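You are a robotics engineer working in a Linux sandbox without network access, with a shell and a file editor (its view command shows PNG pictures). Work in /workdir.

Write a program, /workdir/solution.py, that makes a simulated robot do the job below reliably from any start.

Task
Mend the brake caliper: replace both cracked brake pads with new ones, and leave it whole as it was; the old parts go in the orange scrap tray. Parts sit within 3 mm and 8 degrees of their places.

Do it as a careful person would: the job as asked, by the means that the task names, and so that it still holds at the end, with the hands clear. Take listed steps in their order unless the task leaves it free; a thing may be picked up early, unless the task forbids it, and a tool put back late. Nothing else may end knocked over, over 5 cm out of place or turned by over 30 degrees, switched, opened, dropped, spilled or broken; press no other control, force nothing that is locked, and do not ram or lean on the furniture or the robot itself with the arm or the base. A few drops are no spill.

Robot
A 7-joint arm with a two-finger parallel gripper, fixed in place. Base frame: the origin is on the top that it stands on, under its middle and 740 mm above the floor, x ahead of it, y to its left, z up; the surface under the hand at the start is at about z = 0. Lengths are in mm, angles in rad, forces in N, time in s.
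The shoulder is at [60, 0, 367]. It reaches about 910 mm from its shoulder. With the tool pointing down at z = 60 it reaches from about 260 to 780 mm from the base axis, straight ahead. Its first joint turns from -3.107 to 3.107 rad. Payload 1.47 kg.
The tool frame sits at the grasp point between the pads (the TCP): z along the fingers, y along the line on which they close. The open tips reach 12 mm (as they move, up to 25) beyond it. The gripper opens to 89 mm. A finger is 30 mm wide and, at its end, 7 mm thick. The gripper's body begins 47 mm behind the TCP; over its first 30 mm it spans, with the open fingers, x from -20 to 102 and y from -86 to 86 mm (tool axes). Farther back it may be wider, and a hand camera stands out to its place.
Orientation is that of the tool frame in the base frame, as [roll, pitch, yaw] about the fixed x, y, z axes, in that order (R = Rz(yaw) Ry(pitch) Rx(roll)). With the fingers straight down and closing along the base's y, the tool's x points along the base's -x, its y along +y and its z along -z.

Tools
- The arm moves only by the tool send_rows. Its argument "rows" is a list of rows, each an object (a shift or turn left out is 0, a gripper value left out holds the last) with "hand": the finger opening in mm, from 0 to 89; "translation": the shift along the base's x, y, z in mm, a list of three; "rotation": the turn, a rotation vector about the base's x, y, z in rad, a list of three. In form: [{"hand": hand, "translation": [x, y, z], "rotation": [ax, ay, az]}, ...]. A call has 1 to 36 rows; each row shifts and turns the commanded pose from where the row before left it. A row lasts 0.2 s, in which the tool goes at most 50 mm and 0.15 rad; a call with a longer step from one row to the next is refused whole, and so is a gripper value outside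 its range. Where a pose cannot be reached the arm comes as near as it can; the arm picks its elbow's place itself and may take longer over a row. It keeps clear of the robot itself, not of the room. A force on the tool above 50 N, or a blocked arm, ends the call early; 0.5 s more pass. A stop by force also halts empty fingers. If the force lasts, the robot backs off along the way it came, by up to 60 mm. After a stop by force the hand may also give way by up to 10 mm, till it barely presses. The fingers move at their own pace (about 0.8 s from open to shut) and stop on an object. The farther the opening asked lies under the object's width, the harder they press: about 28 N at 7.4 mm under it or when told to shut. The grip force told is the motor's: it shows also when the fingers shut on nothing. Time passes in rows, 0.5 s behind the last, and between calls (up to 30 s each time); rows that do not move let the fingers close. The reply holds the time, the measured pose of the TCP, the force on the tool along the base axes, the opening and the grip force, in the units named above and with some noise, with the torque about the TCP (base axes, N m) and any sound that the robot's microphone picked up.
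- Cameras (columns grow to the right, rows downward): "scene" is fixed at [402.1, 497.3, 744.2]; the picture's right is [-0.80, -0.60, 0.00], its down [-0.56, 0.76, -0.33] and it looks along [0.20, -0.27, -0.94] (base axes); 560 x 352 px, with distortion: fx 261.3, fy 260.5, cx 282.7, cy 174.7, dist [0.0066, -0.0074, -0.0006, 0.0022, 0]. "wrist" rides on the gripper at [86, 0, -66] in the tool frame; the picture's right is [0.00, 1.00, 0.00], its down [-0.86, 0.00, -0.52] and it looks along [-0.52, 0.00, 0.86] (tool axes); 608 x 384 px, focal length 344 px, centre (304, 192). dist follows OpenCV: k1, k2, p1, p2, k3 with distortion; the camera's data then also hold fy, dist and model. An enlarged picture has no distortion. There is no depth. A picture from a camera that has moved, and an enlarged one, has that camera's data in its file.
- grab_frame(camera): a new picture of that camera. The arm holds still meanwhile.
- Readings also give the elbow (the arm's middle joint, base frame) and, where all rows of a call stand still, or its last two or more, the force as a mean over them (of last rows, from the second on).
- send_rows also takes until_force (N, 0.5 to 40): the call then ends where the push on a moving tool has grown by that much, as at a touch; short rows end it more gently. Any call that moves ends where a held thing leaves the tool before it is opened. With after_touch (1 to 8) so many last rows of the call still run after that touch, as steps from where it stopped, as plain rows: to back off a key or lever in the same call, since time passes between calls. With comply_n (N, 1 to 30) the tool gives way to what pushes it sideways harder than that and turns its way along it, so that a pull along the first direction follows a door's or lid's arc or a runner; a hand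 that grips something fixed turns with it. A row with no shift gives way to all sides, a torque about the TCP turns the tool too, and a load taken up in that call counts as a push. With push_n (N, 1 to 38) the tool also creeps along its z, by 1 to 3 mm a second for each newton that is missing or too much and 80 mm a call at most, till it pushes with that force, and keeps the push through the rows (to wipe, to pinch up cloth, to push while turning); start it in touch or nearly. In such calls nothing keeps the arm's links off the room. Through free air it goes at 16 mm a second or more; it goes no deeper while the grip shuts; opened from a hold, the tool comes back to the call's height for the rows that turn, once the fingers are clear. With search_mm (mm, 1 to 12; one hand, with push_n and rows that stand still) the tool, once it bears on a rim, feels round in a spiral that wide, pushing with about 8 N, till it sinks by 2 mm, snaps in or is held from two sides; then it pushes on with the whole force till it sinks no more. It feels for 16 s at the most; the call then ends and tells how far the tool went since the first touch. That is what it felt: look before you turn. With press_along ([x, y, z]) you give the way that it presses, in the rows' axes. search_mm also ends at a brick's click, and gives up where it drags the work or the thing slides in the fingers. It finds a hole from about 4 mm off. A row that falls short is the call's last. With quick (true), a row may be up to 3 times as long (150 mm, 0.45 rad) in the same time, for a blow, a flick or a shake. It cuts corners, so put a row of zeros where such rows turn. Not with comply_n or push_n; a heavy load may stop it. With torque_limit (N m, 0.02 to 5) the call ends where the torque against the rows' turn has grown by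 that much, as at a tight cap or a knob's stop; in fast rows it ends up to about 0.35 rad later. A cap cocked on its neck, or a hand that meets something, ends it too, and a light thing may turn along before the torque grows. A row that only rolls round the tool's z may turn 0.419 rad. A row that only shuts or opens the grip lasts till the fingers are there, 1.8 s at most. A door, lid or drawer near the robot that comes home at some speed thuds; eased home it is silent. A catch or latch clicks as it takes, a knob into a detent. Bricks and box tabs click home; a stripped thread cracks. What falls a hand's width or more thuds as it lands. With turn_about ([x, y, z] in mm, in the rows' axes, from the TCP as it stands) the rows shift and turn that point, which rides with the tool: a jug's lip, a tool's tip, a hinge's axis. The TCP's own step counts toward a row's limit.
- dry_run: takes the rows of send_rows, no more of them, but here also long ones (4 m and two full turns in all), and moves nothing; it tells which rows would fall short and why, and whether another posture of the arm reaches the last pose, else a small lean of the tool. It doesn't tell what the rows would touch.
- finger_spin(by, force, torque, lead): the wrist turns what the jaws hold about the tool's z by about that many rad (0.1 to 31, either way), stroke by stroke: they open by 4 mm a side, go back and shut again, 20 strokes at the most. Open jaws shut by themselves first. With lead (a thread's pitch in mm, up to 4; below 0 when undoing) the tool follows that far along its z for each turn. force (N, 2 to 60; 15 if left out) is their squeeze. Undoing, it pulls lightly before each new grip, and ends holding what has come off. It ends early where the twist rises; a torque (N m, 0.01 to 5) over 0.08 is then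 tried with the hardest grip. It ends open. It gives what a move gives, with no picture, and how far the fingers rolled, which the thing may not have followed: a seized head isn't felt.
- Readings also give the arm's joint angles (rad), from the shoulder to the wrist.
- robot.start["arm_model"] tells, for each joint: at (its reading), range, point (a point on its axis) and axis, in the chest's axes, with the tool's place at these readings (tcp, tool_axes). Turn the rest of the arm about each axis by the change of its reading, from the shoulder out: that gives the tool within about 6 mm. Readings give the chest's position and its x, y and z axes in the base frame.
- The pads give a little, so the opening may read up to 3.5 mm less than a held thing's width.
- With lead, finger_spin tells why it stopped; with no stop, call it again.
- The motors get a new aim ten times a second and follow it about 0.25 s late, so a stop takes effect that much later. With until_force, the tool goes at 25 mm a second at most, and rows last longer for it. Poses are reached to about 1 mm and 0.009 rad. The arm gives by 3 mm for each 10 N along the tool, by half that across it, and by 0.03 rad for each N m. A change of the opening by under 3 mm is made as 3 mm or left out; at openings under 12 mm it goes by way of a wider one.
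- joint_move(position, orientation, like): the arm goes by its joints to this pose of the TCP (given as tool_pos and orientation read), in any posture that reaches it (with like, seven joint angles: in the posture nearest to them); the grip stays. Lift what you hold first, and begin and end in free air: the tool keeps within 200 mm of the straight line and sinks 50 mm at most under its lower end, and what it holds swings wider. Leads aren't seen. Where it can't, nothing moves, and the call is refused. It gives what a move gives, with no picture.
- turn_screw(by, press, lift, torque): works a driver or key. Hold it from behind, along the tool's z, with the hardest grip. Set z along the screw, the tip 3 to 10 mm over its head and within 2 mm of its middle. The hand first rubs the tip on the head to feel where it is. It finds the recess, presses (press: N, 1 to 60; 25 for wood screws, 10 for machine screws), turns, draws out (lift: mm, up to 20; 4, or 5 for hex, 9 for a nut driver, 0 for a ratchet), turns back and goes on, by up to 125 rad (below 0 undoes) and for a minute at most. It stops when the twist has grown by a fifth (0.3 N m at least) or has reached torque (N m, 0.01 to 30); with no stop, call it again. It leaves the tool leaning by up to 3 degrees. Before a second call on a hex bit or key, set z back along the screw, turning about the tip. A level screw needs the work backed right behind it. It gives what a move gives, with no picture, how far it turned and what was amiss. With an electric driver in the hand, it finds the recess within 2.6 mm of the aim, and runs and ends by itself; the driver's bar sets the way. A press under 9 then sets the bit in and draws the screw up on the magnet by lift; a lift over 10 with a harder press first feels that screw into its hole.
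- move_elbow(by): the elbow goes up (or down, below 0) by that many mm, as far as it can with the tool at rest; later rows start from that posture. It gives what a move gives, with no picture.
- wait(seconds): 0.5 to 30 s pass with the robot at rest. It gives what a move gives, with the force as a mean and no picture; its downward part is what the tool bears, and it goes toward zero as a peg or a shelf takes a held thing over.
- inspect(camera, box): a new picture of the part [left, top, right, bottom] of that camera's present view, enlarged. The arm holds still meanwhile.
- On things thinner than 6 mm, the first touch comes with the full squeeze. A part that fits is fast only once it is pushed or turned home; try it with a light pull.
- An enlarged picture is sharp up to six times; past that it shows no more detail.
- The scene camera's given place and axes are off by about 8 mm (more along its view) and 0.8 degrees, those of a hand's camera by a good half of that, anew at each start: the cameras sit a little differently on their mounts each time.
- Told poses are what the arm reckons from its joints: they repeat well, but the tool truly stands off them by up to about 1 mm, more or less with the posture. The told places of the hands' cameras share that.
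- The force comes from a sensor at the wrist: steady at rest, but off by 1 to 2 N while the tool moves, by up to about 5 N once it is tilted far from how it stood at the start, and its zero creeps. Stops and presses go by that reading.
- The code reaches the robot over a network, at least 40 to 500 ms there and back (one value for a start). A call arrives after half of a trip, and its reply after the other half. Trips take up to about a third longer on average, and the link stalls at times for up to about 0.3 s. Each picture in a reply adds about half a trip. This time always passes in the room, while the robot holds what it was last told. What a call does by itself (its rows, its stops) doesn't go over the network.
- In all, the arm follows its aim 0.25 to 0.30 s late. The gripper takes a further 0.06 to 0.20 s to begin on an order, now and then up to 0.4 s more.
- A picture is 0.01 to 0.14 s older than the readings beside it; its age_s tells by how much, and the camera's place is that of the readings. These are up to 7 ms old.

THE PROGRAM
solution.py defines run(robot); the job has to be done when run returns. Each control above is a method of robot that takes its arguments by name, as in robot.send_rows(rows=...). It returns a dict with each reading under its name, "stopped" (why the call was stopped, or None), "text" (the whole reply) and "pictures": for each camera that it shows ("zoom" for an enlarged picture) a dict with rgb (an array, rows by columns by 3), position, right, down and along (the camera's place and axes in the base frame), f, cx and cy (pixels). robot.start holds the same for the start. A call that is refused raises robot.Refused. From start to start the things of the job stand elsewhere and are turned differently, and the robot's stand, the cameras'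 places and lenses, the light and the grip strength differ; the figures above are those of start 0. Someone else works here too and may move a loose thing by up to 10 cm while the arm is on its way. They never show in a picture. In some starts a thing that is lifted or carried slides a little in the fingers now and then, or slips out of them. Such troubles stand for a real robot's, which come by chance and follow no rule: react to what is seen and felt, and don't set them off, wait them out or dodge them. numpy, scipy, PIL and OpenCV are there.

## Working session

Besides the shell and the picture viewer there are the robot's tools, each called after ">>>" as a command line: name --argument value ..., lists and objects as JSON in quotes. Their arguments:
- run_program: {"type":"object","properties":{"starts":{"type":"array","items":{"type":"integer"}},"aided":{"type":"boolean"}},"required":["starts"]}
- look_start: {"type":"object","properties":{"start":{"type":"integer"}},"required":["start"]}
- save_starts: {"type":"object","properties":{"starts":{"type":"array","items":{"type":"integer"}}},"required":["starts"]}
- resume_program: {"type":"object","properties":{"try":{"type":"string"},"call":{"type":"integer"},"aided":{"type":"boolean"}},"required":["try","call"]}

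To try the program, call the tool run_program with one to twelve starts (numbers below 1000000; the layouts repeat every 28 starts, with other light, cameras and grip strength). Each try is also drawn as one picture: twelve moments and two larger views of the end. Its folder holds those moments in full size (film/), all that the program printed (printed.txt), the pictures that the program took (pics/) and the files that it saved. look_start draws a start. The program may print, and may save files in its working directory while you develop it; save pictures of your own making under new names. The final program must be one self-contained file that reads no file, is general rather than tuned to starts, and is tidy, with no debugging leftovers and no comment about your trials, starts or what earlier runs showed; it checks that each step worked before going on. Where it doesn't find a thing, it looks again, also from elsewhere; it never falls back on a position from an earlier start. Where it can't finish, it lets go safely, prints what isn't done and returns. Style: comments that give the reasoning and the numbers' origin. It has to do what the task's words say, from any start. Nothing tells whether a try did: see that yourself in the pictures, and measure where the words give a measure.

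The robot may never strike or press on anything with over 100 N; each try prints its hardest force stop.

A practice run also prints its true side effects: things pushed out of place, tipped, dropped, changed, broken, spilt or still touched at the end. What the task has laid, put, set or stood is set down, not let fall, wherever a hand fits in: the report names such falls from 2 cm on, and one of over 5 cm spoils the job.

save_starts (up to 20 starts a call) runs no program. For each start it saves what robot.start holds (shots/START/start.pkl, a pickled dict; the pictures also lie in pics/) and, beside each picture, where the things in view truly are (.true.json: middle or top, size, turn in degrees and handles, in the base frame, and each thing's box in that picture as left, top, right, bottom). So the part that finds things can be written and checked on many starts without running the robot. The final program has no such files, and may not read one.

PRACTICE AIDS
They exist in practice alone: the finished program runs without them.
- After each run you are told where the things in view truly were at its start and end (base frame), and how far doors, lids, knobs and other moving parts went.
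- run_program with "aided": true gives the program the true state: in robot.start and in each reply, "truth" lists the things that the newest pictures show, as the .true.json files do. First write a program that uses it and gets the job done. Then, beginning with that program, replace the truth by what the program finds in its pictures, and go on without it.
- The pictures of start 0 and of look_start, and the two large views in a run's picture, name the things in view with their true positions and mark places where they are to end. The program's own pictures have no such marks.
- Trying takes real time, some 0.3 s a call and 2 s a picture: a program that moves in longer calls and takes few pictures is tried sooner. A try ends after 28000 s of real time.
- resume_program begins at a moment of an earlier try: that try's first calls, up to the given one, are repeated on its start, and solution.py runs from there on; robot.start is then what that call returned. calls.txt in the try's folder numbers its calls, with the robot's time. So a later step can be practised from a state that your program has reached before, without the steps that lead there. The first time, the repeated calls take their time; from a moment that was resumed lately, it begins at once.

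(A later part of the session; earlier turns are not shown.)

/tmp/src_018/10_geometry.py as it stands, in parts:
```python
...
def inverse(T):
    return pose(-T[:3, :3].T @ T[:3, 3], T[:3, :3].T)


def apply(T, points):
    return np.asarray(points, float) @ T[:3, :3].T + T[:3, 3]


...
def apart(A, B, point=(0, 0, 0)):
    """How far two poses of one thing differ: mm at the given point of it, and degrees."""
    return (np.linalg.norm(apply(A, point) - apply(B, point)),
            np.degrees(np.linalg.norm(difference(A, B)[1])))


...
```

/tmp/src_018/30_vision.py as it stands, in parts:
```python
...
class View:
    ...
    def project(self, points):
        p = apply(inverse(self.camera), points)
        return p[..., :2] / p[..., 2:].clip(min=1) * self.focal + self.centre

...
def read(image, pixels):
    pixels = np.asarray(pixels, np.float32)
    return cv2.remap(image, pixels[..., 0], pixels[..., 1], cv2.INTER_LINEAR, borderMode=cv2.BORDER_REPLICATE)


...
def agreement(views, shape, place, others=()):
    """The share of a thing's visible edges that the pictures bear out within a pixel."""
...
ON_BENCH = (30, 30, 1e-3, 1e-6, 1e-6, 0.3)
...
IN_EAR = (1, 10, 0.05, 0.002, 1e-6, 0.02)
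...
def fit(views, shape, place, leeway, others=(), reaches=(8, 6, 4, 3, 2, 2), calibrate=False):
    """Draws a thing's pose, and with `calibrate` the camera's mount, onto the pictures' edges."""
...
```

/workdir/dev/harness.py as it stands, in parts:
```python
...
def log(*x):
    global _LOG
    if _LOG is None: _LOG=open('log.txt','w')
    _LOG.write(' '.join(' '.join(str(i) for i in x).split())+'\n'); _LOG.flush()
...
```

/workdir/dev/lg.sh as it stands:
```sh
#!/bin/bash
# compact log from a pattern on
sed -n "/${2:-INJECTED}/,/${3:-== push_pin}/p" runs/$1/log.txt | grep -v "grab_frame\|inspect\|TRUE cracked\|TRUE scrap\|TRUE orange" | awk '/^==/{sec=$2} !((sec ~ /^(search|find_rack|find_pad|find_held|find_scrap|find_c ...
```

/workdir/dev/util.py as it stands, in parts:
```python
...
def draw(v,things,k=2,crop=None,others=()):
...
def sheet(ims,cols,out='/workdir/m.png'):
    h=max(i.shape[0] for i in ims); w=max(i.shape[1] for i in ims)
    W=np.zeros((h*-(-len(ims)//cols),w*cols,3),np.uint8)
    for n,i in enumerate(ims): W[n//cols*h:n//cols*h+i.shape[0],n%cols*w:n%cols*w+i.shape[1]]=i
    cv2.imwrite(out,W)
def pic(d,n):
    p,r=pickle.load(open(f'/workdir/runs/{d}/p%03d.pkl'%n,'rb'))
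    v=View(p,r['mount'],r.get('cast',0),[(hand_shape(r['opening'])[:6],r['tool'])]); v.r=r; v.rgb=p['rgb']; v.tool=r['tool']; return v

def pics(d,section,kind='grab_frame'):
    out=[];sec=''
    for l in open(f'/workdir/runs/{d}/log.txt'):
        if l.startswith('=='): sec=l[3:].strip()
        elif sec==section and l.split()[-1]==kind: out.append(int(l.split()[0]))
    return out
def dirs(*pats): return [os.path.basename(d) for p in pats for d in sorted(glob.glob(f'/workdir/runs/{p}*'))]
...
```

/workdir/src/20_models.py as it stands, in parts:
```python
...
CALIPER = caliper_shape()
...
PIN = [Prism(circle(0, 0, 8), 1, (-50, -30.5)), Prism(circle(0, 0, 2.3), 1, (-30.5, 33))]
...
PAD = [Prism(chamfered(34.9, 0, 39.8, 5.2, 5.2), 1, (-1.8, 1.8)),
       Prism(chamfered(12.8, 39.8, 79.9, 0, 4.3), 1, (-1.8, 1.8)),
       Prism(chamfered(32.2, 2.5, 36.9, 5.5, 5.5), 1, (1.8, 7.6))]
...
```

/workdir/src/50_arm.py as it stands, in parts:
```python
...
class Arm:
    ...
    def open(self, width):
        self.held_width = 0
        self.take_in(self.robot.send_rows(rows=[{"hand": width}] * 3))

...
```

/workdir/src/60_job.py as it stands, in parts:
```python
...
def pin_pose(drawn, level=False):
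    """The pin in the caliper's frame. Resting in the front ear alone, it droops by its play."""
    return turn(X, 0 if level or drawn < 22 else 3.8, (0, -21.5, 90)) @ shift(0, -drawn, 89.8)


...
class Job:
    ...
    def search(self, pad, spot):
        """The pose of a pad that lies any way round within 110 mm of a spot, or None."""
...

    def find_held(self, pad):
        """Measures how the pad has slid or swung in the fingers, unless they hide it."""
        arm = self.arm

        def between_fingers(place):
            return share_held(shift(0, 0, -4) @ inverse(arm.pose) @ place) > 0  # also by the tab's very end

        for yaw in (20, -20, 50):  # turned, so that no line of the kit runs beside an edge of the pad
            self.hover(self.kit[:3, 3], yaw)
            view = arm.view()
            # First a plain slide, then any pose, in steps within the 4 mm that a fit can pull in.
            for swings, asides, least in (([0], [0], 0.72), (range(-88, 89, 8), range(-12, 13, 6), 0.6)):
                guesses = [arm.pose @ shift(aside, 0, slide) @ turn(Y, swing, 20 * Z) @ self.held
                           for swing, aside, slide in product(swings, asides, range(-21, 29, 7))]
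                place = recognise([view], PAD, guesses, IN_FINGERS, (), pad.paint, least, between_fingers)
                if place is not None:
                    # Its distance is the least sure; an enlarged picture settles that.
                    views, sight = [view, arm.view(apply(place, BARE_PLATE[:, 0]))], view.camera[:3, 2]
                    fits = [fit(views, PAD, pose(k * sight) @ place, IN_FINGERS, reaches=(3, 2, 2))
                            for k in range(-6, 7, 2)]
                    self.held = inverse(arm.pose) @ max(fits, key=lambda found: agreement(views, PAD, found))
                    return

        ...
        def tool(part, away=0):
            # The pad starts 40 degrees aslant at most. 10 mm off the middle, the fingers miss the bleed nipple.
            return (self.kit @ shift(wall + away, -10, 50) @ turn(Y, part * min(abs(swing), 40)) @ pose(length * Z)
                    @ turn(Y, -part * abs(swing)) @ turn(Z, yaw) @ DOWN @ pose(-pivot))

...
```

>>> run_program --starts '[56,57,58,59,60,61,62,63,64,65,66,67]' --aided true

```text
start 56: the program ran to its end; ended at 390 s after 232 calls; force stops 0; side effects: none; picture: runs/021_start56/film.png
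truly, at the start (base frame, mm): new brake pad middle [235.0, 201.0, 52.0], turned 0.0 degrees; new brake pad middle [235.0, 259.0, 52.0], turned 180.0 degrees; pad pin middle [420.0, 222.0, 90.0], turned 0.0 degrees; cracked brake pad middle [420.0, 223.0, 78.0], turned 0.0 degrees; cracked brake pad middle [420.0, 237.0, 78.0], turned 180.0 degrees; scrap top [605.0, 230.0, 8.0], turned 0.0 degrees; leaflet middle [501.0, 519.0, 133.0], turned 2.0 degrees; brake caliper middle [420.0, 230.0, 51.0], turned 0.0 degrees; pad rack middle [235.0, 230.0, 16.0], turned 0.0 degrees; grey job tray middle [420.0, 230.0, 6.0], turned 0.0 degrees
truly, at the end (base frame, mm): new brake pad middle [420.0, 223.0, 78.0], turned 0.0 degrees; new brake pad middle [420.0, 237.0, 78.0], turned 180.0 degrees; pad pin middle [420.0, 222.0, 90.0], turned 0.0 degrees; cracked brake pad middle [606.0, 257.0, 13.0], turned 0.0 degrees; cracked brake pad middle [607.0, 201.0, 15.0], turned 180.0 degrees; scrap top [605.0, 230.0, 8.0], turned 0.0 degrees; brake caliper middle [420.0, 230.0, 51.0], turned 0.0 degrees; grey job tray middle [420.0, 230.0, 6.0], turned 0.0 degrees; pad rack middle [235.0, 230.0, 16.0], turned 0.0 degrees; orange scrap tray middle [605.0, 230.0, 17.0], turned 0.0 degrees; leaflet middle [501.0, 519.0, 133.0], turned 2.0 degrees
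Done: both pads are replaced, the pin is home and the cracked pads are in the scrap tray.

start 57: the program ran to its end; ended at 316 s after 221 calls; force stops 0; side effects: none; picture: runs/021_start57/film.png
truly, at the start (base frame, mm): new brake pad middle [235.0, 201.0, 52.0], turned 0.0 degrees; new brake pad middle [235.0, 259.0, 52.0], turned 180.0 degrees; pad pin middle [420.0, 222.0, 90.0], turned 0.0 degrees; cracked brake pad middle [420.0, 223.0, 78.0], turned 0.0 degrees; cracked brake pad middle [420.0, 237.0, 78.0], turned 180.0 degrees; scrap top [605.0, 230.0, 8.0], turned 0.0 degrees; leaflet middle [460.0, 449.0, 133.0], turned -7.0 degrees; pad rack middle [235.0, 230.0, 16.0], turned 0.0 degrees; yellow cloth middle [8.0, 316.0, 23.0], its own corners [[-89.0, 282.0, 1.0], [9.0, 366.0, 1.0], [121.0, 286.0, 1.0], [87.0, 313.0, 19.0]], 18% lying open; brake caliper middle [420.0, 230.0, 51.0], turned 0.0 degrees; grey job tray middle [420.0, 230.0, 6.0], turned 0.0 degrees
truly, at the end (base frame, mm): new brake pad middle [421.0, 223.0, 78.0], turned 0.0 degrees; new brake pad middle [420.0, 237.0, 78.0], turned -180.0 degrees; pad pin middle [420.0, 222.0, 90.0], turned 0.0 degrees; cracked brake pad middle [604.0, 253.0, 13.0], turned 0.0 degrees; cracked brake pad middle [604.0, 203.0, 17.0], turned -179.0 degrees; scrap top [605.0, 230.0, 8.0], turned 0.0 degrees; brake caliper middle [420.0, 230.0, 51.0], turned 0.0 degrees; leaflet middle [460.0, 449.0, 133.0], turned -7.0 degrees; grey job tray middle [420.0, 230.0, 6.0], turned 0.0 degrees; pad rack middle [235.0, 229.0, 16.0], turned 0.0 degrees; orange scrap tray middle [605.0, 230.0, 17.0], turned 0.0 degrees
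Done: both pads are replaced, the pin is home and the cracked pads are in the scrap tray.

start 58: the program ran to its end; ended at 299 s after 218 calls; force stops 0; side effects: none; picture: runs/021_start58/film.png
truly, at the start (base frame, mm): new brake pad middle [185.0, 201.0, 52.0], turned 0.0 degrees; new brake pad middle [185.0, 259.0, 52.0], turned 180.0 degrees; pad pin middle [370.0, 222.0, 90.0], turned 0.0 degrees; cracked brake pad middle [370.0, 223.0, 78.0], turned 0.0 degrees; cracked brake pad middle [370.0, 237.0, 78.0], turned 180.0 degrees; scrap top [555.0, 230.0, 8.0], turned 0.0 degrees; leaflet middle [434.0, 495.0, 133.0], turned 2.0 degrees; brake caliper middle [370.0, 230.0, 51.0], turned 0.0 degrees; grey job tray middle [370.0, 230.0, 6.0], turned 0.0 degrees; orange scrap tray middle [555.0, 230.0, 17.0], turned 0.0 degrees; pad rack middle [185.0, 230.0, 16.0], turned 0.0 degrees
truly, at the end (base frame, mm): new brake pad middle [370.0, 223.0, 78.0], turned 0.0 degrees; new brake pad middle [370.0, 237.0, 78.0], turned -180.0 degrees; pad pin middle [370.0, 222.0, 90.0], turned 0.0 degrees; cracked brake pad middle [556.0, 252.0, 13.0], turned 0.0 degrees; cracked brake pad middle [556.0, 203.0, 17.0], turned -179.0 degrees; scrap top [555.0, 230.0, 8.0], turned 0.0 degrees; brake caliper middle [370.0, 230.0, 51.0], turned 0.0 degrees; grey job tray middle [370.0, 230.0, 6.0], turned 0.0 degrees; leaflet middle [434.0, 495.0, 133.0], turned 2.0 degrees; pad rack middle [185.0, 230.0, 16.0], turned 0.0 degrees; orange scrap tray middle [555.0, 230.0, 17.0], turned 0.0 degrees
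Done: both pads are replaced, the pin is home and the cracked pads are in the scrap tray.

start 59: the program ran to its end; ended at 314 s after 215 calls; force stops 0; side effects: none; picture: runs/021_start59/film.png
truly, at the start (base frame, mm): new brake pad middle [235.0, 201.0, 52.0], turned 0.0 degrees; new brake pad middle [235.0, 259.0, 52.0], turned 180.0 degrees; pad pin middle [420.0, 222.0, 90.0], turned 0.0 degrees; cracked brake pad middle [420.0, 223.0, 78.0], turned 0.0 degrees; cracked brake pad middle [420.0, 237.0, 78.0], turned 180.0 degrees; scrap top [605.0, 230.0, 8.0], turned 0.0 degrees; leaflet middle [459.0, 452.0, 133.0], turned -5.0 degrees; brake caliper middle [420.0, 230.0, 51.0], turned 0.0 degrees; pad rack middle [235.0, 230.0, 16.0], turned 0.0 degrees; grey job tray middle [420.0, 230.0, 6.0], turned 0.0 degrees; yellow cloth middle [8.0, 316.0, 23.0], its own corners [[-89.0, 282.0, 1.0], [9.0, 366.0, 1.0], [121.0, 286.0, 1.0], [87.0, 313.0, 19.0]], 18% lying open
truly, at the end (base frame, mm): new brake pad middle [420.0, 223.0, 78.0], turned 0.0 degrees; new brake pad middle [420.0, 237.0, 78.0], turned -180.0 degrees; pad pin middle [420.0, 222.0, 90.0], turned 0.0 degrees; cracked brake pad middle [605.0, 250.0, 13.0], turned 0.0 degrees; cracked brake pad middle [606.0, 204.0, 17.0], turned -180.0 degrees; scrap top [605.0, 230.0, 8.0], turned 0.0 degrees; brake caliper middle [420.0, 230.0, 51.0], turned 0.0 degrees; leaflet middle [459.0, 452.0, 133.0], turned -5.0 degrees; grey job tray middle [420.0, 230.0, 6.0], turned 0.0 degrees; pad rack middle [235.0, 229.0, 16.0], turned 0.0 degrees; orange scrap tray middle [605.0, 230.0, 17.0], turned 0.0 degrees
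Done: both pads are replaced, the pin is home and the cracked pads are in the scrap tray.

start 60: the program ran to its end; ended at 396 s after 215 calls; force stops 0; side effects: none; picture: runs/021_start60/film.png
truly, at the start (base frame, mm): new brake pad middle [235.0, 201.0, 52.0], turned 0.0 degrees; new brake pad middle [235.0, 259.0, 52.0], turned 180.0 degrees; pad pin middle [420.0, 222.0, 90.0], turned 0.0 degrees; cracked brake pad middle [420.0, 223.0, 78.0], turned 0.0 degrees; cracked brake pad middle [420.0, 237.0, 78.0], turned 180.0 degrees; scrap top [605.0, 230.0, 8.0], turned 0.0 degrees; brake caliper middle [420.0, 230.0, 51.0], turned 0.0 degrees; grey job tray middle [420.0, 230.0, 6.0], turned 0.0 degrees; adjuster nut middle [780.0, 36.0, 13.0], turned 0.0 degrees; orange scrap tray middle [605.0, 230.0, 17.0], turned 0.0 degrees
truly, at the end (base frame, mm): new brake pad middle [420.0, 223.0, 78.0], turned 0.0 degrees; new brake pad middle [420.0, 237.0, 78.0], turned -180.0 degrees; pad pin middle [420.0, 222.0, 90.0], turned 0.0 degrees; cracked brake pad middle [604.0, 249.0, 13.0], turned 1.0 degrees; cracked brake pad middle [604.0, 205.0, 17.0], turned -179.0 degrees; scrap top [605.0, 230.0, 8.0], turned 0.0 degrees; brake caliper middle [420.0, 230.0, 51.0], turned 0.0 degrees; grey job tray middle [420.0, 230.0, 6.0], turned 0.0 degrees; leaflet middle [429.0, 505.0, 133.0], turned 7.0 degrees; pad rack middle [235.0, 230.0, 16.0], turned 0.0 degrees; orange scrap tray middle [605.0, 230.0, 17.0], turned 0.0 degrees
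Done: both pads are replaced, the pin is home and the cracked pads are in the scrap tray.

start 61: the program ran to its end; ended at 302 s after 215 calls; force stops 0; side effects: none; picture: runs/021_start61/film.png
truly, at the start (base frame, mm): new brake pad middle [235.0, 201.0, 52.0], turned 0.0 degrees; new brake pad middle [235.0, 259.0, 52.0], turned 180.0 degrees; pad pin middle [420.0, 222.0, 90.0], turned 0.0 degrees; cracked brake pad middle [420.0, 223.0, 78.0], turned 0.0 degrees; cracked brake pad middle [420.0, 237.0, 78.0], turned 180.0 degrees; scrap top [605.0, 230.0, 8.0], turned 0.0 degrees; pad rack middle [235.0, 230.0, 16.0], turned 0.0 degrees; brake caliper middle [420.0, 230.0, 51.0], turned 0.0 degrees; yellow cloth middle [8.0, 316.0, 23.0], its own corners [[-89.0, 282.0, 1.0], [9.0, 366.0, 1.0], [121.0, 286.0, 1.0], [87.0, 313.0, 19.0]], 18% lying open; leaflet middle [523.0, 516.0, 133.0], turned -12.0 degrees; grey job tray middle [420.0, 230.0, 6.0], turned 0.0 degrees
truly, at the end (base frame, mm): new brake pad middle [420.0, 223.0, 78.0], turned 0.0 degrees; new brake pad middle [420.0, 237.0, 78.0], turned -180.0 degrees; pad pin middle [420.0, 222.0, 90.0], turned 0.0 degrees; cracked brake pad middle [606.0, 251.0, 13.0], turned 1.0 degrees; cracked brake pad middle [606.0, 202.0, 17.0], turned -180.0 degrees; scrap top [605.0, 230.0, 8.0], turned 0.0 degrees; brake caliper middle [420.0, 230.0, 51.0], turned 0.0 degrees; grey job tray middle [420.0, 230.0, 6.0], turned 0.0 degrees; pad rack middle [235.0, 230.0, 16.0], turned 0.0 degrees; orange scrap tray middle [605.0, 230.0, 17.0], turned 0.0 degrees; leaflet middle [523.0, 516.0, 133.0], turned -12.0 degrees
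Done: both pads are replaced, the pin is home and the cracked pads are in the scrap tray.

start 62: the program ran to its end; ended at 387 s after 218 calls; force stops 0; side effects: none; picture: runs/021_start62/film.png
truly, at the start (base frame, mm): new brake pad middle [235.0, 201.0, 52.0], turned 0.0 degrees; new brake pad middle [235.0, 259.0, 52.0], turned 180.0 degrees; pad pin middle [420.0, 222.0, 90.0], turned 0.0 degrees; cracked brake pad middle [420.0, 223.0, 78.0], turned 0.0 degrees; cracked brake pad middle [420.0, 237.0, 78.0], turned 180.0 degrees; scrap top [605.0, 230.0, 8.0], turned 0.0 degrees; yellow cloth middle [8.0, 316.0, 23.0], its own corners [[-89.0, 282.0, 1.0], [9.0, 366.0, 1.0], [121.0, 286.0, 1.0], [87.0, 313.0, 19.0]], 18% lying open; pad rack middle [235.0, 230.0, 16.0], turned 0.0 degrees; leaflet middle [499.0, 513.0, 133.0], turned -14.0 degrees
truly, at the end (base frame, mm): new brake pad middle [421.0, 223.0, 78.0], turned 0.0 degrees; new brake pad middle [420.0, 237.0, 78.0], turned -180.0 degrees; pad pin middle [420.0, 222.0, 90.0], turned 0.0 degrees; cracked brake pad middle [606.0, 254.0, 13.0], turned 0.0 degrees; cracked brake pad middle [606.0, 202.0, 17.0], turned 178.0 degrees; scrap top [605.0, 230.0, 8.0], turned 0.0 degrees; brake caliper middle [420.0, 230.0, 51.0], turned 0.0 degrees; grey job tray middle [420.0, 230.0, 6.0], turned 0.0 degrees; leaflet middle [499.0, 513.0, 133.0], turned -14.0 degrees; pad rack middle [235.0, 231.0, 16.0], turned 0.0 degrees; orange scrap tray middle [605.0, 230.0, 17.0], turned 0.0 degrees
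Done: both pads are replaced, the pin is home and the cracked pads are in the scrap tray.

start 63: the program ran to its end; ended at 305 s after 215 calls; force stops 0; side effects: none; picture: runs/021_start63/film.png
truly, at the start (base frame, mm): new brake pad middle [235.0, 201.0, 52.0], turned 0.0 degrees; new brake pad middle [235.0, 259.0, 52.0], turned 180.0 degrees; pad pin middle [420.0, 222.0, 90.0], turned 0.0 degrees; cracked brake pad middle [420.0, 223.0, 78.0], turned 0.0 degrees; cracked brake pad middle [420.0, 237.0, 78.0], turned 180.0 degrees; scrap top [605.0, 230.0, 8.0], turned 0.0 degrees; leaflet middle [407.0, 476.0, 133.0], turned 4.0 degrees; brake caliper middle [420.0, 230.0, 51.0], turned 0.0 degrees; pad rack middle [235.0, 230.0, 16.0], turned 0.0 degrees; grey job tray middle [420.0, 230.0, 6.0], turned 0.0 degrees; yellow cloth middle [8.0, 316.0, 23.0], its own corners [[-89.0, 282.0, 1.0], [9.0, 366.0, 1.0], [121.0, 286.0, 1.0], [87.0, 313.0, 19.0]], 18% lying open; orange scrap tray middle [605.0, 230.0, 17.0], turned 0.0 degrees
truly, at the end (base frame, mm): new brake pad middle [421.0, 223.0, 78.0], turned 0.0 degrees; new brake pad middle [421.0, 237.0, 78.0], turned -180.0 degrees; pad pin middle [420.0, 222.0, 90.0], turned 0.0 degrees; cracked brake pad middle [607.0, 251.0, 13.0], turned 1.0 degrees; cracked brake pad middle [607.0, 205.0, 17.0], turned -180.0 degrees; scrap top [605.0, 230.0, 8.0], turned 0.0 degrees; brake caliper middle [420.0, 230.0, 51.0], turned 0.0 degrees; grey job tray middle [420.0, 230.0, 6.0], turned 0.0 degrees; leaflet middle [407.0, 476.0, 133.0], turned 4.0 degrees; pad rack middle [235.0, 230.0, 16.0], turned 0.0 degrees; orange scrap tray middle [605.0, 230.0, 17.0],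 turned 0.0 degrees
Done: both pads are replaced, the pin is home and the cracked pads are in the scrap tray.

start 64: the program ran to its end; ended at 334 s after 215 calls; force stops 0; side effects: none; picture: runs/021_start64/film.png
truly, at the start (base frame, mm): new brake pad middle [235.0, 151.0, 52.0], turned 0.0 degrees; new brake pad middle [235.0, 209.0, 52.0], turned 180.0 degrees; pad pin middle [420.0, 172.0, 90.0], turned 0.0 degrees; cracked brake pad middle [420.0, 173.0, 78.0], turned 0.0 degrees; cracked brake pad middle [420.0, 187.0, 78.0], turned 180.0 degrees; scrap top [605.0, 180.0, 8.0], turned 0.0 degrees; brake caliper middle [420.0, 180.0, 51.0], turned 0.0 degrees; grey job tray middle [420.0, 180.0, 6.0], turned 0.0 degrees; orange scrap tray middle [605.0, 180.0, 17.0], turned 0.0 degrees; pad rack middle [235.0, 180.0, 16.0], turned 0.0 degrees; adjuster nut middle [780.0, -14.0, 13.0], turned 0.0 degrees; inner release ramp middle [806.0, 47.0, 12.0], turned 155.0 degrees
truly, at the end (base frame, mm): new brake pad middle [419.0, 173.0, 78.0], turned 0.0 degrees; new brake pad middle [420.0, 187.0, 78.0], turned -180.0 degrees; pad pin middle [420.0, 172.0, 90.0], turned 0.0 degrees; cracked brake pad middle [608.0, 200.0, 13.0], turned 1.0 degrees; cracked brake pad middle [606.0, 155.0, 17.0], turned 180.0 degrees; scrap top [605.0, 180.0, 8.0], turned 0.0 degrees; brake caliper middle [420.0, 180.0, 51.0], turned 0.0 degrees; grey job tray middle [420.0, 180.0, 6.0], turned 0.0 degrees; leaflet middle [496.0, 463.0, 133.0], turned 15.0 degrees; pad rack middle [235.0, 180.0, 16.0], turned 0.0 degrees; orange scrap tray middle [605.0, 180.0, 17.0], turned 0.0 degrees
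Done: both pads are replaced, the pin is home and the cracked pads are in the scrap tray.

start 65: the program ran to its end; ended at 286 s after 215 calls; force stops 0; side effects: none; picture: runs/021_start65/film.png
truly, at the start (base frame, mm): new brake pad middle [235.0, 201.0, 52.0], turned 0.0 degrees; new brake pad middle [235.0, 259.0, 52.0], turned 180.0 degrees; pad pin middle [420.0, 222.0, 90.0], turned 0.0 degrees; cracked brake pad middle [420.0, 223.0, 78.0], turned 0.0 degrees; cracked brake pad middle [420.0, 237.0, 78.0], turned 180.0 degrees; scrap top [605.0, 230.0, 8.0], turned 0.0 degrees; yellow cloth middle [8.0, 316.0, 23.0], its own corners [[-89.0, 282.0, 1.0], [9.0, 366.0, 1.0], [121.0, 286.0, 1.0], [87.0, 313.0, 19.0]], 18% lying open; pad rack middle [235.0, 230.0, 16.0], turned 0.0 degrees
truly, at the end (base frame, mm): new brake pad middle [419.0, 223.0, 78.0], turned 0.0 degrees; new brake pad middle [420.0, 237.0, 78.0], turned 180.0 degrees; pad pin middle [420.0, 222.0, 90.0], turned 0.0 degrees; cracked brake pad middle [606.0, 258.0, 13.0], turned 0.0 degrees; cracked brake pad middle [604.0, 201.0, 14.0], turned -180.0 degrees; scrap top [605.0, 230.0, 8.0], turned 0.0 degrees; brake caliper middle [420.0, 230.0, 51.0], turned 0.0 degrees; grey job tray middle [420.0, 230.0, 6.0], turned 0.0 degrees; leaflet middle [515.0, 498.0, 133.0], turned -3.0 degrees; pad rack middle [235.0, 230.0, 16.0], turned 0.0 degrees; orange scrap tray middle [605.0, 230.0, 17.0], turned 0.0 degrees
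Done: both pads are replaced, the pin is home and the cracked pads are in the scrap tray.

start 66: the program ran to its end; ended at 307 s after 229 calls; force stops 0; side effects: none; picture: runs/021_start66/film.png
truly, at the start (base frame, mm): new brake pad middle [185.0, 201.0, 52.0], turned 0.0 degrees; new brake pad middle [185.0, 259.0, 52.0], turned 180.0 degrees; pad pin middle [370.0, 222.0, 90.0], turned 0.0 degrees; cracked brake pad middle [370.0, 223.0, 78.0], turned 0.0 degrees; cracked brake pad middle [370.0, 237.0, 78.0], turned 180.0 degrees; scrap top [555.0, 230.0, 8.0], turned 0.0 degrees; brake caliper middle [370.0, 230.0, 51.0], turned 0.0 degrees; leaflet middle [412.0, 463.0, 133.0], turned -6.0 degrees; grey job tray middle [370.0, 230.0, 6.0], turned 0.0 degrees; orange scrap tray middle [555.0, 230.0, 17.0], turned 0.0 degrees; pad rack middle [185.0, 230.0, 16.0], turned 0.0 degrees
truly, at the end (base frame, mm): new brake pad middle [370.0, 223.0, 78.0], turned 0.0 degrees; new brake pad middle [371.0, 237.0, 78.0], turned -180.0 degrees; pad pin middle [370.0, 222.0, 90.0], turned 0.0 degrees; cracked brake pad middle [556.0, 253.0, 13.0], turned 1.0 degrees; cracked brake pad middle [556.0, 208.0, 17.0], turned -179.0 degrees; scrap top [555.0, 230.0, 8.0], turned 0.0 degrees; brake caliper middle [370.0, 230.0, 51.0], turned 0.0 degrees; grey job tray middle [370.0, 230.0, 6.0], turned 0.0 degrees; leaflet middle [412.0, 463.0, 133.0], turned -6.0 degrees; orange scrap tray middle [555.0, 230.0, 17.0], turned 0.0 degrees; pad rack middle [185.0, 230.0, 16.0], turned 0.0 degrees
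Done: both pads are replaced, the pin is home and the cracked pads are in the scrap tray.

start 67: the program ran to its end; ended at 373 s after 215 calls; force stops 0; side effects: none; picture: runs/021_start67/film.png
truly, at the start (base frame, mm): new brake pad middle [235.0, 201.0, 52.0], turned 0.0 degrees; new brake pad middle [235.0, 259.0, 52.0], turned 180.0 degrees; pad pin middle [420.0, 222.0, 90.0], turned 0.0 degrees; cracked brake pad middle [420.0, 223.0, 78.0], turned 0.0 degrees; cracked brake pad middle [420.0, 237.0, 78.0], turned 180.0 degrees; scrap top [605.0, 230.0, 8.0], turned 0.0 degrees; yellow cloth middle [8.0, 316.0, 23.0], its own corners [[-89.0, 282.0, 1.0], [9.0, 366.0, 1.0], [121.0, 286.0, 1.0], [87.0, 313.0, 19.0]], 18% lying open; pad rack middle [235.0, 230.0, 16.0], turned 0.0 degrees; leaflet middle [473.0, 499.0, 133.0], turned -15.0 degrees; brake caliper middle [420.0, 230.0, 51.0], turned 0.0 degrees; grey job tray middle [420.0, 230.0, 6.0], turned 0.0 degrees
truly, at the end (base frame, mm): new brake pad middle [420.0, 223.0, 78.0], turned 0.0 degrees; new brake pad middle [420.0, 237.0, 78.0], turned -180.0 degrees; pad pin middle [420.0, 222.0, 90.0], turned 0.0 degrees; cracked brake pad middle [603.0, 251.0, 13.0], turned -1.0 degrees; cracked brake pad middle [603.0, 205.0, 17.0], turned 179.0 degrees; scrap top [605.0, 230.0, 8.0], turned 0.0 degrees; brake caliper middle [420.0, 230.0, 51.0], turned 0.0 degrees; grey job tray middle [420.0, 230.0, 6.0], turned 0.0 degrees; leaflet middle [473.0, 499.0, 133.0], turned -15.0 degrees; pad rack middle [235.0, 230.0, 16.0], turned 0.0 degrees; orange scrap tray middle [605.0, 230.0, 17.0], turned 0.0 degrees
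Done: both pads are replaced, the pin is home and the cracked pads are in the scrap tray.
```

```bash
cd /workdir && python3 dev/sum.py 021; for d in runs/021*; do echo $d $(grep "^held" $d/log.txt | sed 's/held \[ *[-0-9.]* *//; s/swing//'); done
```

```text
021_start56 Done 390 {'slip': 1, 'pick': 1, 'push': 1} kit73 meas62 cali61 pad58 held-- scra66 rack--
021_start57 Done 316  kit69 meas64 cali-- pad61 held-- scra-- rack83
021_start58 Done 299  kit80 meas62 cali77 pad65 held77 scra-- rack87
021_start59 Done 314  kit79 meas67 cali74 pad72 held75 scra87 rack86
021_start60 Done 395  kit79 meas72 cali72 pad62 held77 scra72 rack85
021_start61 Done 302  kit80 meas66 cali74 pad68 held82 scra69 rack86
021_start62 Done 386  kit79 meas75 cali85 pad70 held81 scra-- rack90
021_start63 Done 305  kit70 meas63 cali63 pad59 held76 scra79 rack84
021_start64 Done 334  kit74 meas66 cali64 pad62 held-- scra67 rack85
021_start65 Done 286  kit71 meas71 cali77 pad72 held79 scra75 rack85
021_start66 Done 307 {'held': 1} kit77 meas75 cali77 pad68 held83 scra63 rack91
021_start67 Done 372  kit80 meas76 cali79 pad70 held79 scra74 rack88
runs/021_start56 -3.3 47.4] 0.9 -4.7 46.9] 0.1 -2.6 47.7] 0.2 -3.9 46.7] -0.2
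runs/021_start57 -2.1 47.3] 1.7 -3.4 47.3] 0.3 -2.8 47.5] 0.2 -5.4 46.9] -0.3
runs/021_start58 -4. 46.4] 1.6 -4. 46.8] 0.4 -2.8 47.1] 0.5 -4.7 46.9] 0.1
runs/021_start59 -3.3 46.9] 0.8 -4.3 47.3] 0.0 -2.8 47.1] 0.3 -4.8 46. ] -0.2
runs/021_start60 -3.5 47. ] 1.3 -4.9 46.1] 0.7 -2.8 47. ] 0.2 -4.4 46.5] -0.1
runs/021_start61 -3.2 46.8] 1.3 -4.5 46.7] 0.6 -3. 47.6] 0.3 -4.6 46.6] -0.1
runs/021_start62 -3.7 46.5] 0.9 -4.3 46.6] 0.1 -3.3 47.2] 0.6 -4.4 47.2] 0.5
runs/021_start63 -3.3 46.6] 1.4 -3.9 46.7] 0.9 -2.6 47.8] 0.4 -4.2 47.2] -0.2
runs/021_start64 -3.8 47. ] 0.9 -4. 47.3] -0.2 -2.2 47.8] -0.1 -4.7 46.8] -0.5
runs/021_start65 -3.5 46.4] 0.8 -3.5 46.1] 0.8 -2.6 46.3] 0.3 -4.6 49.1] 0.2
runs/021_start66 -3.5 47.1] 1.0 -4.6 45.9] 0.6 -2.3 46.7] 0.5 -5.3 45.8] 0.1 -6. 51. ] 1.2
runs/021_start67 -3.6 46.5] 1.7 -5.5 46.5] 1.3 -2.8 46.9] 0.0 -4.8 46. ] -0.4
```

```bash
cd /workdir && python3 dev/sum.py 021_start56 021_start57 021_start58 021_start62 021_start63 021_start64 -v; grep -v "grab_frame\|inspect" runs/021_start56/log.txt | grep -B8 -A22 "== after_slip" | grep -v "TRUE cracked" | cut -c1-140; echo; dev/lg.sh 021_start66 "== lower_into" | grep -A7 "== lower_into" | tail -17
```

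```text
021_start56 Done 390 {'slip': 1, 'pick': 1, 'push': 1} kit:73 meas:81,62,73,72 cali:82,69,80,74,79,81,82,82,81,81,80,70,82,61 pad:81,68,80,80,58,79,70,81,68 held:81,80,80,--,73 scra:97,95,80,96,95,66 rack:85,--,80,81
021_start57 Done 316  kit:69 meas:75,64,76,70 cali:80,73,81,--,76,79,78,79,80,82,79,80,76,81,72 pad:84,61,72,66,77,69,77,68 held:76,81,82,--,69 scra:95,94,71,97,--,93,81 rack:83,85
021_start58 Done 299  kit:80 meas:82,62,80,75 cali:89,77,90,86,89,87,88,91,90,90,91,83,90,83 pad:86,92,79,65,88,92,90,92 held:79,77,85,85 scra:98,97,88,98,--,92,73 rack:88,87
021_start62 Done 386  kit:79 meas:85,75,82,81 cali:88,87,88,91,88,85,85,88,87,86,86,86,87,92 pad:90,95,80,70,91,97,91,97 held:81,86,83,87 scra:99,--,90,74,99,94,78 rack:90,92
021_start63 Done 305  kit:70 meas:79,63,70,71 cali:81,71,81,63,80,78,80,80,79,80,80,66,81,67 pad:80,67,86,59,85,75,81,71 held:81,76,81,79 scra:98,98,85,96,98,79 rack:86,84
021_start64 Done 334  kit:74 meas:82,66,74,72 cali:81,70,77,65,77,80,80,78,80,79,80,71,78,64 pad:82,66,79,62,76,71,75,75 held:77,73,82,--,70 scra:97,97,67,96,98,87 rack:85,87
122 send_ t210 [-184.8 -12.6 199.8 -0.1 -0. -0.1] F [-0.3 0.2 -0. ] op 38.4
123 send_ t211 [-184.9 -34.2 154.6 -2. 0. 0. ] F [-0.4 0.4 -0.1] op 38.4
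124 send_ t214 [-184.4 -33.8 118.5 -2. -0.1 0. ] F [-0.2 0.5 -0.3] op 38.4 touch=5
125 send_ t217 [-184.6 -34.4 82.9 -2. -0.1 0. ] F [-0.1 0.6 -0.3] op 38.4 touch=5
126 send_ t219 [-184.7 -34.4 83. -1.9 -0.1 0. ] F [-0. 0.7 0. ] op 26.1
TRUE new brake pad [-184.2 -29.6 52. ] 0.0 2
127 send_ t222 [-184.8 -34.5 124.4 -1.9 -0.1 0. ] F [-0.2 0.7 -0.6] op 0.0 touch=8 stopped in row 11: the held thing
TRUE new brake pad [-187.2 -28.6 52. ] 0.0 4
== after_slip
128 send_ t223 [-185. -34.8 234.6 -1.8 -0.1 0. ] F [ 0.1 0.7 -0.6] op 0.0
129 send_ t226 [-184.8 -34.8 235.3 -2. -0.1 0. ] F [-0.2 0.5 -0.5] op 38.1
== find_rack
130 joint t227 [-184.8 0.1 310.1 0. 0.1 -0.1] F [-0.2 0.4 -0.7] op 38.1
> recognise RACK None 0.6s
133 joint t231 [-184.7 90.2 379.9 -0.2 0.2 0. ] F [-0.1 0.7 -0.7] op 38.1
> recognise RACK [-185.4 -1. -0. 0. 0. -0.1] e0.80 c1.00 0.6s
== find_pad
136 joint t235 [-184.4 -12.9 199.7 0. 0.2 -0. ] F [-0.2 0.3 -0.5] op 38.1
> recognise PAD [-186.5 -33.6 12. -2.9 -0. -0.1] [-186.5 -28.6 51.8] e0.80 c0.83 0.0s
== pick
> plan_grip ('[-186.5 -34.1 83. -2.9 -0. -0.1]', 'tip in pad', '[ 0. -4. 46.9]', 0) 0.2s
139 send_ t239 [-184.5 -12.6 199.9 -0.1 0.2 -0. ] F [-0.2 0.3 -0.6] op 38.1
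140 send_ t240 [-186.6 -32. 155. -3.1 -0. -0.1] F [-0.2 0.6 -0.3] op 38.1
141 send_ t243 [-186.1 -31.8 118.3 -3.1 -0. -0.1] F [-0.2 0.7 -0.8] op 38.1 touch=5
142 send_ t246 [-186. -33.5 83.1 -3. 0. -0. ] F [-0.2 0.6 -0.4] op 38.1 touch=5
143 send_ t248 [-186.2 -33.6 83.1 -3. 0. -0. ] F [ 0.1 0.6 -0.2] op 26.1
TRUE new brake pad [-186.2 -28.6 52. ] 0.0 4
TRUE new brake pad [-185.4 28.4 52. ] 180.0 2
144 send_ t251 [-186.5 -34.2 132.5 -3. 0. -0. ] F [ 0.1 0.3 -1.8] op 26.1 touch=8
TRUE new brake pad [-186.2 -29.6 101. ] 0.0 4
TRUE new brake pad [-185.4 27.4 52. ] 180.0 2

== lower_into_slot
173 joint [0.4 16.1 235 0.1 0 0.1] F [0.4 0.4 -1.7] op 26.1
TRUE new  [0.2 8 205.] -180.0 0
174  [-0.5 15.2 195.7 0 0 0.1] F [0.3 0.7 -2.] op 26.1
TRUE new  [-0.8 8 161.] -180.0 1
175  [0.2 16.1 173 0.1 0 0.1] F [0.5 0.3 -0.2] op 26.1 T5 stopped in row 8: the force on the
TRUE new  [-0.8 -7 78.] 0.0 2
TRUE new  [0.2 8 138.] -180.0 1
--
== lower_into_slot
187 joint [0.1 15.9 235.2 0.1 0.1 0.] F [0.6 0.4 -1.4] op 26.1
TRUE new  [0.2 8 200.] -180.0 1
188  [-0.3 15.8 201 -1.2 -0.2 -0.] F [0.1 0.3 -1.7] op 26.1
TRUE new  [-0.8 -7 78.] 0.0 2
TRUE new  [0.2 7 166.] -180.0 0
189  [-0.1 16.5 112.7 -1.2 -0.2 -0.] F [0 0.3 0.] op 26.1 T5 stopped in row 24: the force on th
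TRUE new  [0.2 8 78.] -180.0 0
```

```bash
cd /workdir && export OMP_NUM_THREADS=1 && cat > /tmp/t.py <<'E'
exec(open('dev/util.py').read())
ims=[]
for d,k in (('021_start57',3),('021_start57',2),('021_start56',13),('021_start63',11)):
    n=pics(d,'find_caliper')[k]; v=pic(d,n); r=v.r; kit=r['kit']
    o=[(PIN,kit@pin_pose(r['drawn']))]+[(PAD,p[2]) for p in r['pads'] if p[3]]
    f=fit([v],CALIPER,kit,ON_BENCH,o); print(d,n,apart(f,kit),agreement([v],CALIPER,f,o),r['drawn'],r['opening'])
    ims.append(draw(v,[(CALIPER,f)],2,(130,20,480,290),o))
sheet(ims,2)
E
python3 /tmp/t.py
python3 - <<'E'
import glob,re,numpy as np
F=[];B=[]
for d in sorted(glob.glob('/workdir/runs/021*')+glob.glob('/workdir/runs/015*')):
    L=open(d+'/log.txt').read().splitlines()
    for i,l in enumerate(L):
        if l=='== lower_into_slot':
            for m in L[i+1:i+8]:
                if m.startswith('TRUE new'):
                    v=[float(x) for x in re.search(r'\[(.*)\]',m).group(1).split()]
                    if 150<v[2]<180: (F if v[1]<0 else B).append(v[1])
print(np.mean(F),F);print(np.mean(B),B)
E
```

```text
021_start57 42 (np.float64(0.06822128926578935), np.float64(0.07355750567506154)) 0.8158415841584158 -0.1222475654680295 28.3
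021_start57 39 (np.float64(0.37692792797733077), np.float64(0.12575167452575578)) 0.8078175895765473 -0.1222475654680295 28.3
021_start56 224 (np.float64(0.3199278570964127), np.float64(0.1701365732084565)) 0.8448598130841122 47.999288521637965 27.9
021_start63 191 (np.float64(0.395946205571051), np.float64(0.08051388751286279)) 0.8428835489833642 48.901455908806184 38.5
-6.166666666666667 [-6.8, -6.0, -7.1, -5.7, -6.5, -6.4, -5.4, -5.6, -5.7, -6.3, -6.0, -6.5]
7.846153846153846 [8.2, 7.0, 6.9, 7.3, 8.5, 7.6, 8.6, 7.4, 8.3, 8.7, 8.0, 7.0, 8.5]
```

View /workdir/m.png

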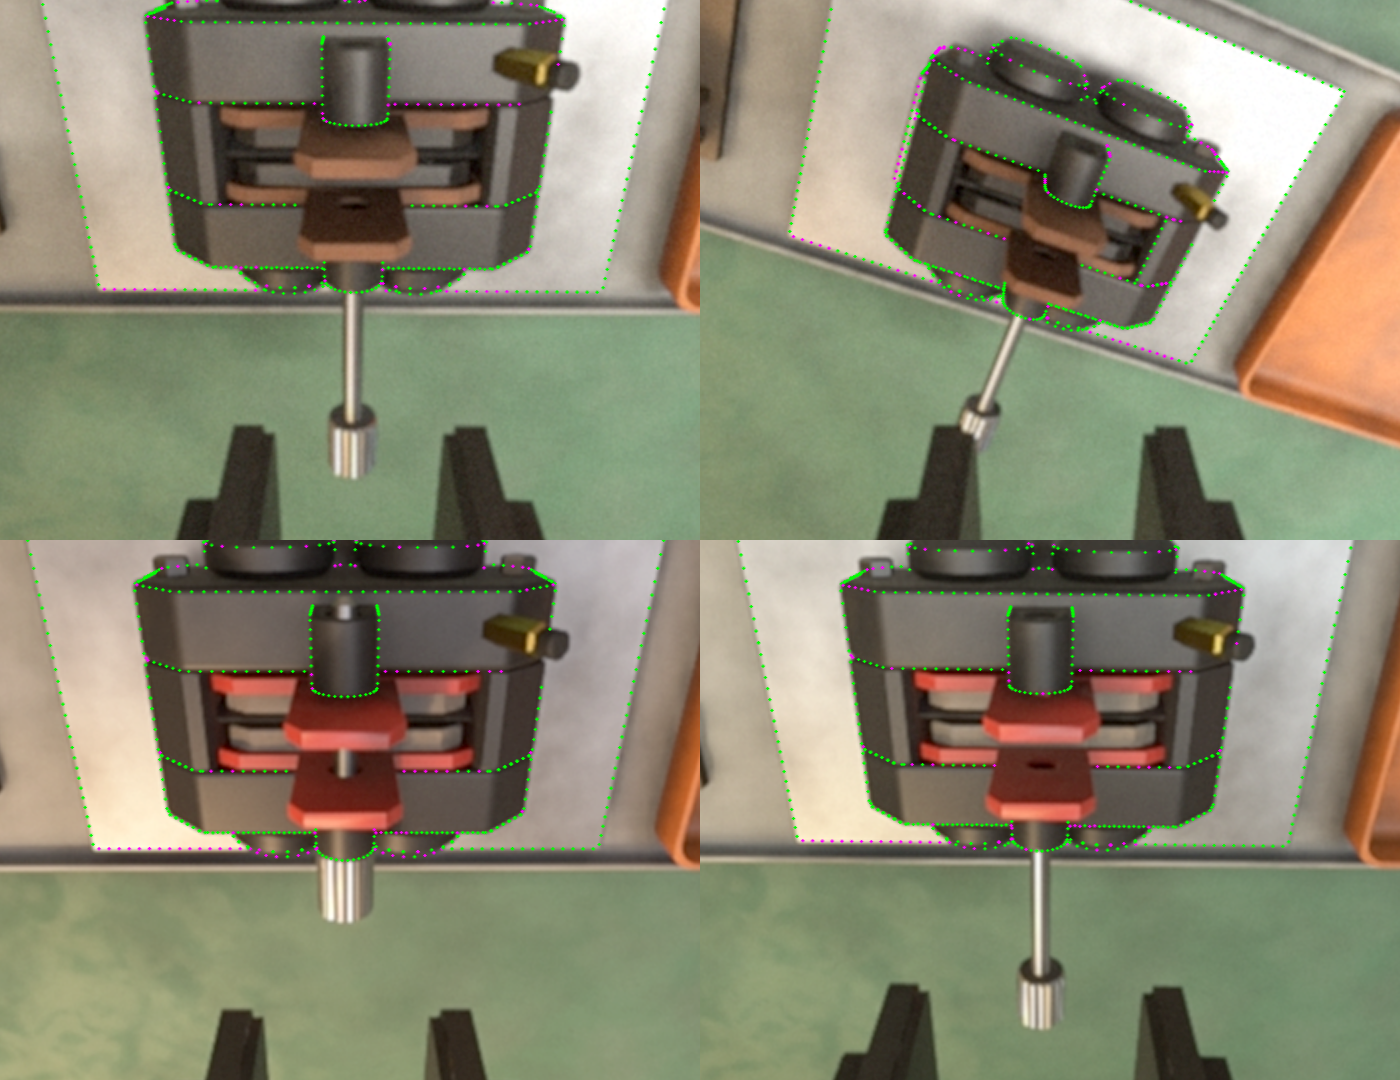

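```bash
cd /workdir && export OMP_NUM_THREADS=1 && cat > /tmp/t.py <<'E'
exec(open('dev/util.py').read())
import re
E={k:[] for k in range(4)}
for d in dirs('015','021'):
    ns=sorted(int(f[-7:-4]) for f in glob.glob(f'runs/{d}/p[0-9]*.pkl'))
    hs=pics(d,'find_held','inspect')
    for k,n in enumerate(hs[:4]):
        v=pic(d,n); r=v.r; nxt=pic(d,ns[ns.index(n)+1]).r
        tr=pic(d,ns[ns.index(n)-1]).r['truth']
        t=max((t for t in tr if 'brake pad' in t['name']),key=lambda t:t['centre'][2])
        off=np.r_[r['kit'][:2,3]-np.round(r['kit'][:2,3],-1),0]
        E[k].append(np.concatenate([v.tool[:3,:3].T@(apply(v.tool@h,(0,2.9,40))-off-t['centre']) for h in (r['held'],nxt['held'])]))
for k in E: e=np.array(E[k]); print(k,'med',np.median(e,0),'mad',1.48*np.median(abs(e-np.median(e,0)),0))
for d in dirs('021'):
    L=open(f'runs/{d}/log.txt').read().splitlines(); out=[]
    for i,l in enumerate(L):
        if l.startswith('> recognise PIN'):
            n=[int(m.split()[0]) for m in L[:i] if m.endswith('grab_frame')][-1]
            v=pic(d,n); r=v.r; kit=r['kit']; o=[(CALIPER,kit)]+[(PAD,p[2]) for p in r['pads'] if p[3]]
            fs=[fit([v],PIN,kit@pin_pose(x),IN_EAR,o) for x in range(0,60,4)]
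            s=sorted([(agreement([v],PIN,f,o),-(inverse(kit)@f)[1,3]) for f in fs])[::-1]
            w=[a for a in s if abs(a[1]-s[0][1])>1.5][0]
            out.append('%.2f@%.1f (%.2f@%.0f)'%(*s[0],*w))
    print(d[4:],*out)
E
python3 /tmp/t.py
```

```text
0 med [-0.07 -0.11 -0.17 -0.6  -0.04 -0.03] mad [0.47 0.57 0.36 0.43 0.38 0.54]
1 med [-0.05 -0.05 -0.18 -0.21  0.03 -0.28] mad [0.29 0.56 0.28 0.39 0.51 0.34]
2 med [ 0.34  0.27 -0.17 -0.54 -0.09  0.17] mad [0.31 0.91 0.45 0.25 0.37 0.31]
3 med [ 0.26  0.    0.09 -0.26 -0.03 -0.2 ] mad [0.27 0.76 0.3  0.32 0.33 0.36]
start56 0.69@0.1 (0.40@20) 0.74@48.1 (0.53@39) 0.70@48.0 (0.52@44) 0.61@-0.3 (0.45@20)
start57 0.73@-0.1 (0.45@20) 0.59@48.4 (0.56@40) 0.76@48.1 (0.65@42) 0.76@48.6 (0.62@41) 0.72@-0.3 (0.44@7)
start58 0.77@-0.4 (0.50@20) 0.86@49.0 (0.65@40) 0.83@49.1 (0.60@41) 0.83@-0.8 (0.48@12)
start59 0.74@-0.2 (0.42@19) 0.74@48.2 (0.57@40) 0.83@47.7 (0.60@41) 0.79@-0.8 (0.45@20)
start60 0.78@0.1 (0.49@21) 0.75@48.7 (0.59@40) 0.72@48.7 (0.49@34) 0.72@-0.0 (0.42@20)
start61 0.79@0.0 (0.52@20) 0.78@49.2 (0.66@40) 0.74@48.9 (0.61@41) 0.79@-0.5 (0.46@20)
start62 0.87@0.4 (0.47@21) 0.91@49.0 (0.67@40) 0.86@49.1 (0.69@41) 0.92@-0.4 (0.54@20)
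start63 0.71@-0.2 (0.37@8) 0.63@48.9 (0.54@40) 0.66@49.1 (0.53@40) 0.67@-0.5 (0.48@20)
start64 0.70@0.2 (0.44@9) 0.65@48.6 (0.48@37) 0.71@48.2 (0.55@41) 0.64@-0.2 (0.46@6)
start65 0.77@-0.2 (0.47@20) 0.80@48.3 (0.65@40) 0.77@48.0 (0.50@37) 0.79@-0.3 (0.50@20)
start66 0.77@-0.4 (0.52@7) 0.84@48.9 (0.67@40) 0.81@48.7 (0.60@41) 0.85@-0.4 (0.48@20)
start67 0.82@-0.2 (0.40@19) 0.85@48.0 (0.63@40) 0.81@48.2 (0.67@41) 0.79@-0.6 (0.49@6)
```

```bash
cd /workdir && export OMP_NUM_THREADS=1 && cat > /tmp/t.py <<'E'
exec(open('dev/util.py').read())
def pinviews(d):
    L=open(f'runs/{d}/log.txt').read().splitlines()
    return [pic(d,[int(m.split()[0]) for m in L[:i] if m.endswith('grab_frame')][-1]) for i,l in enumerate(L) if l.startswith('> recognise PIN')]
ims=[]
for d,k,x in (('021_start57',1,48),('021_start57',2,48),('021_start63',1,48),('021_start56',3,0)):
    v=pinviews(d)[k]; r=v.r; kit=r['kit']; o=[(CALIPER,kit)]+[(PAD,p[2]) for p in r['pads'] if p[3]]
    f=fit([v],PIN,kit@pin_pose(x),IN_EAR,o); c=v.project(apply(f,(0,-22,0))).astype(int)
    ims.append(draw(v,[(PIN,f)],4,(c[0]-45,c[1]-50,c[0]+45,c[1]+45),o))
sheet(ims,4)
E
python3 /tmp/t.py
```

```text
(no output)
```

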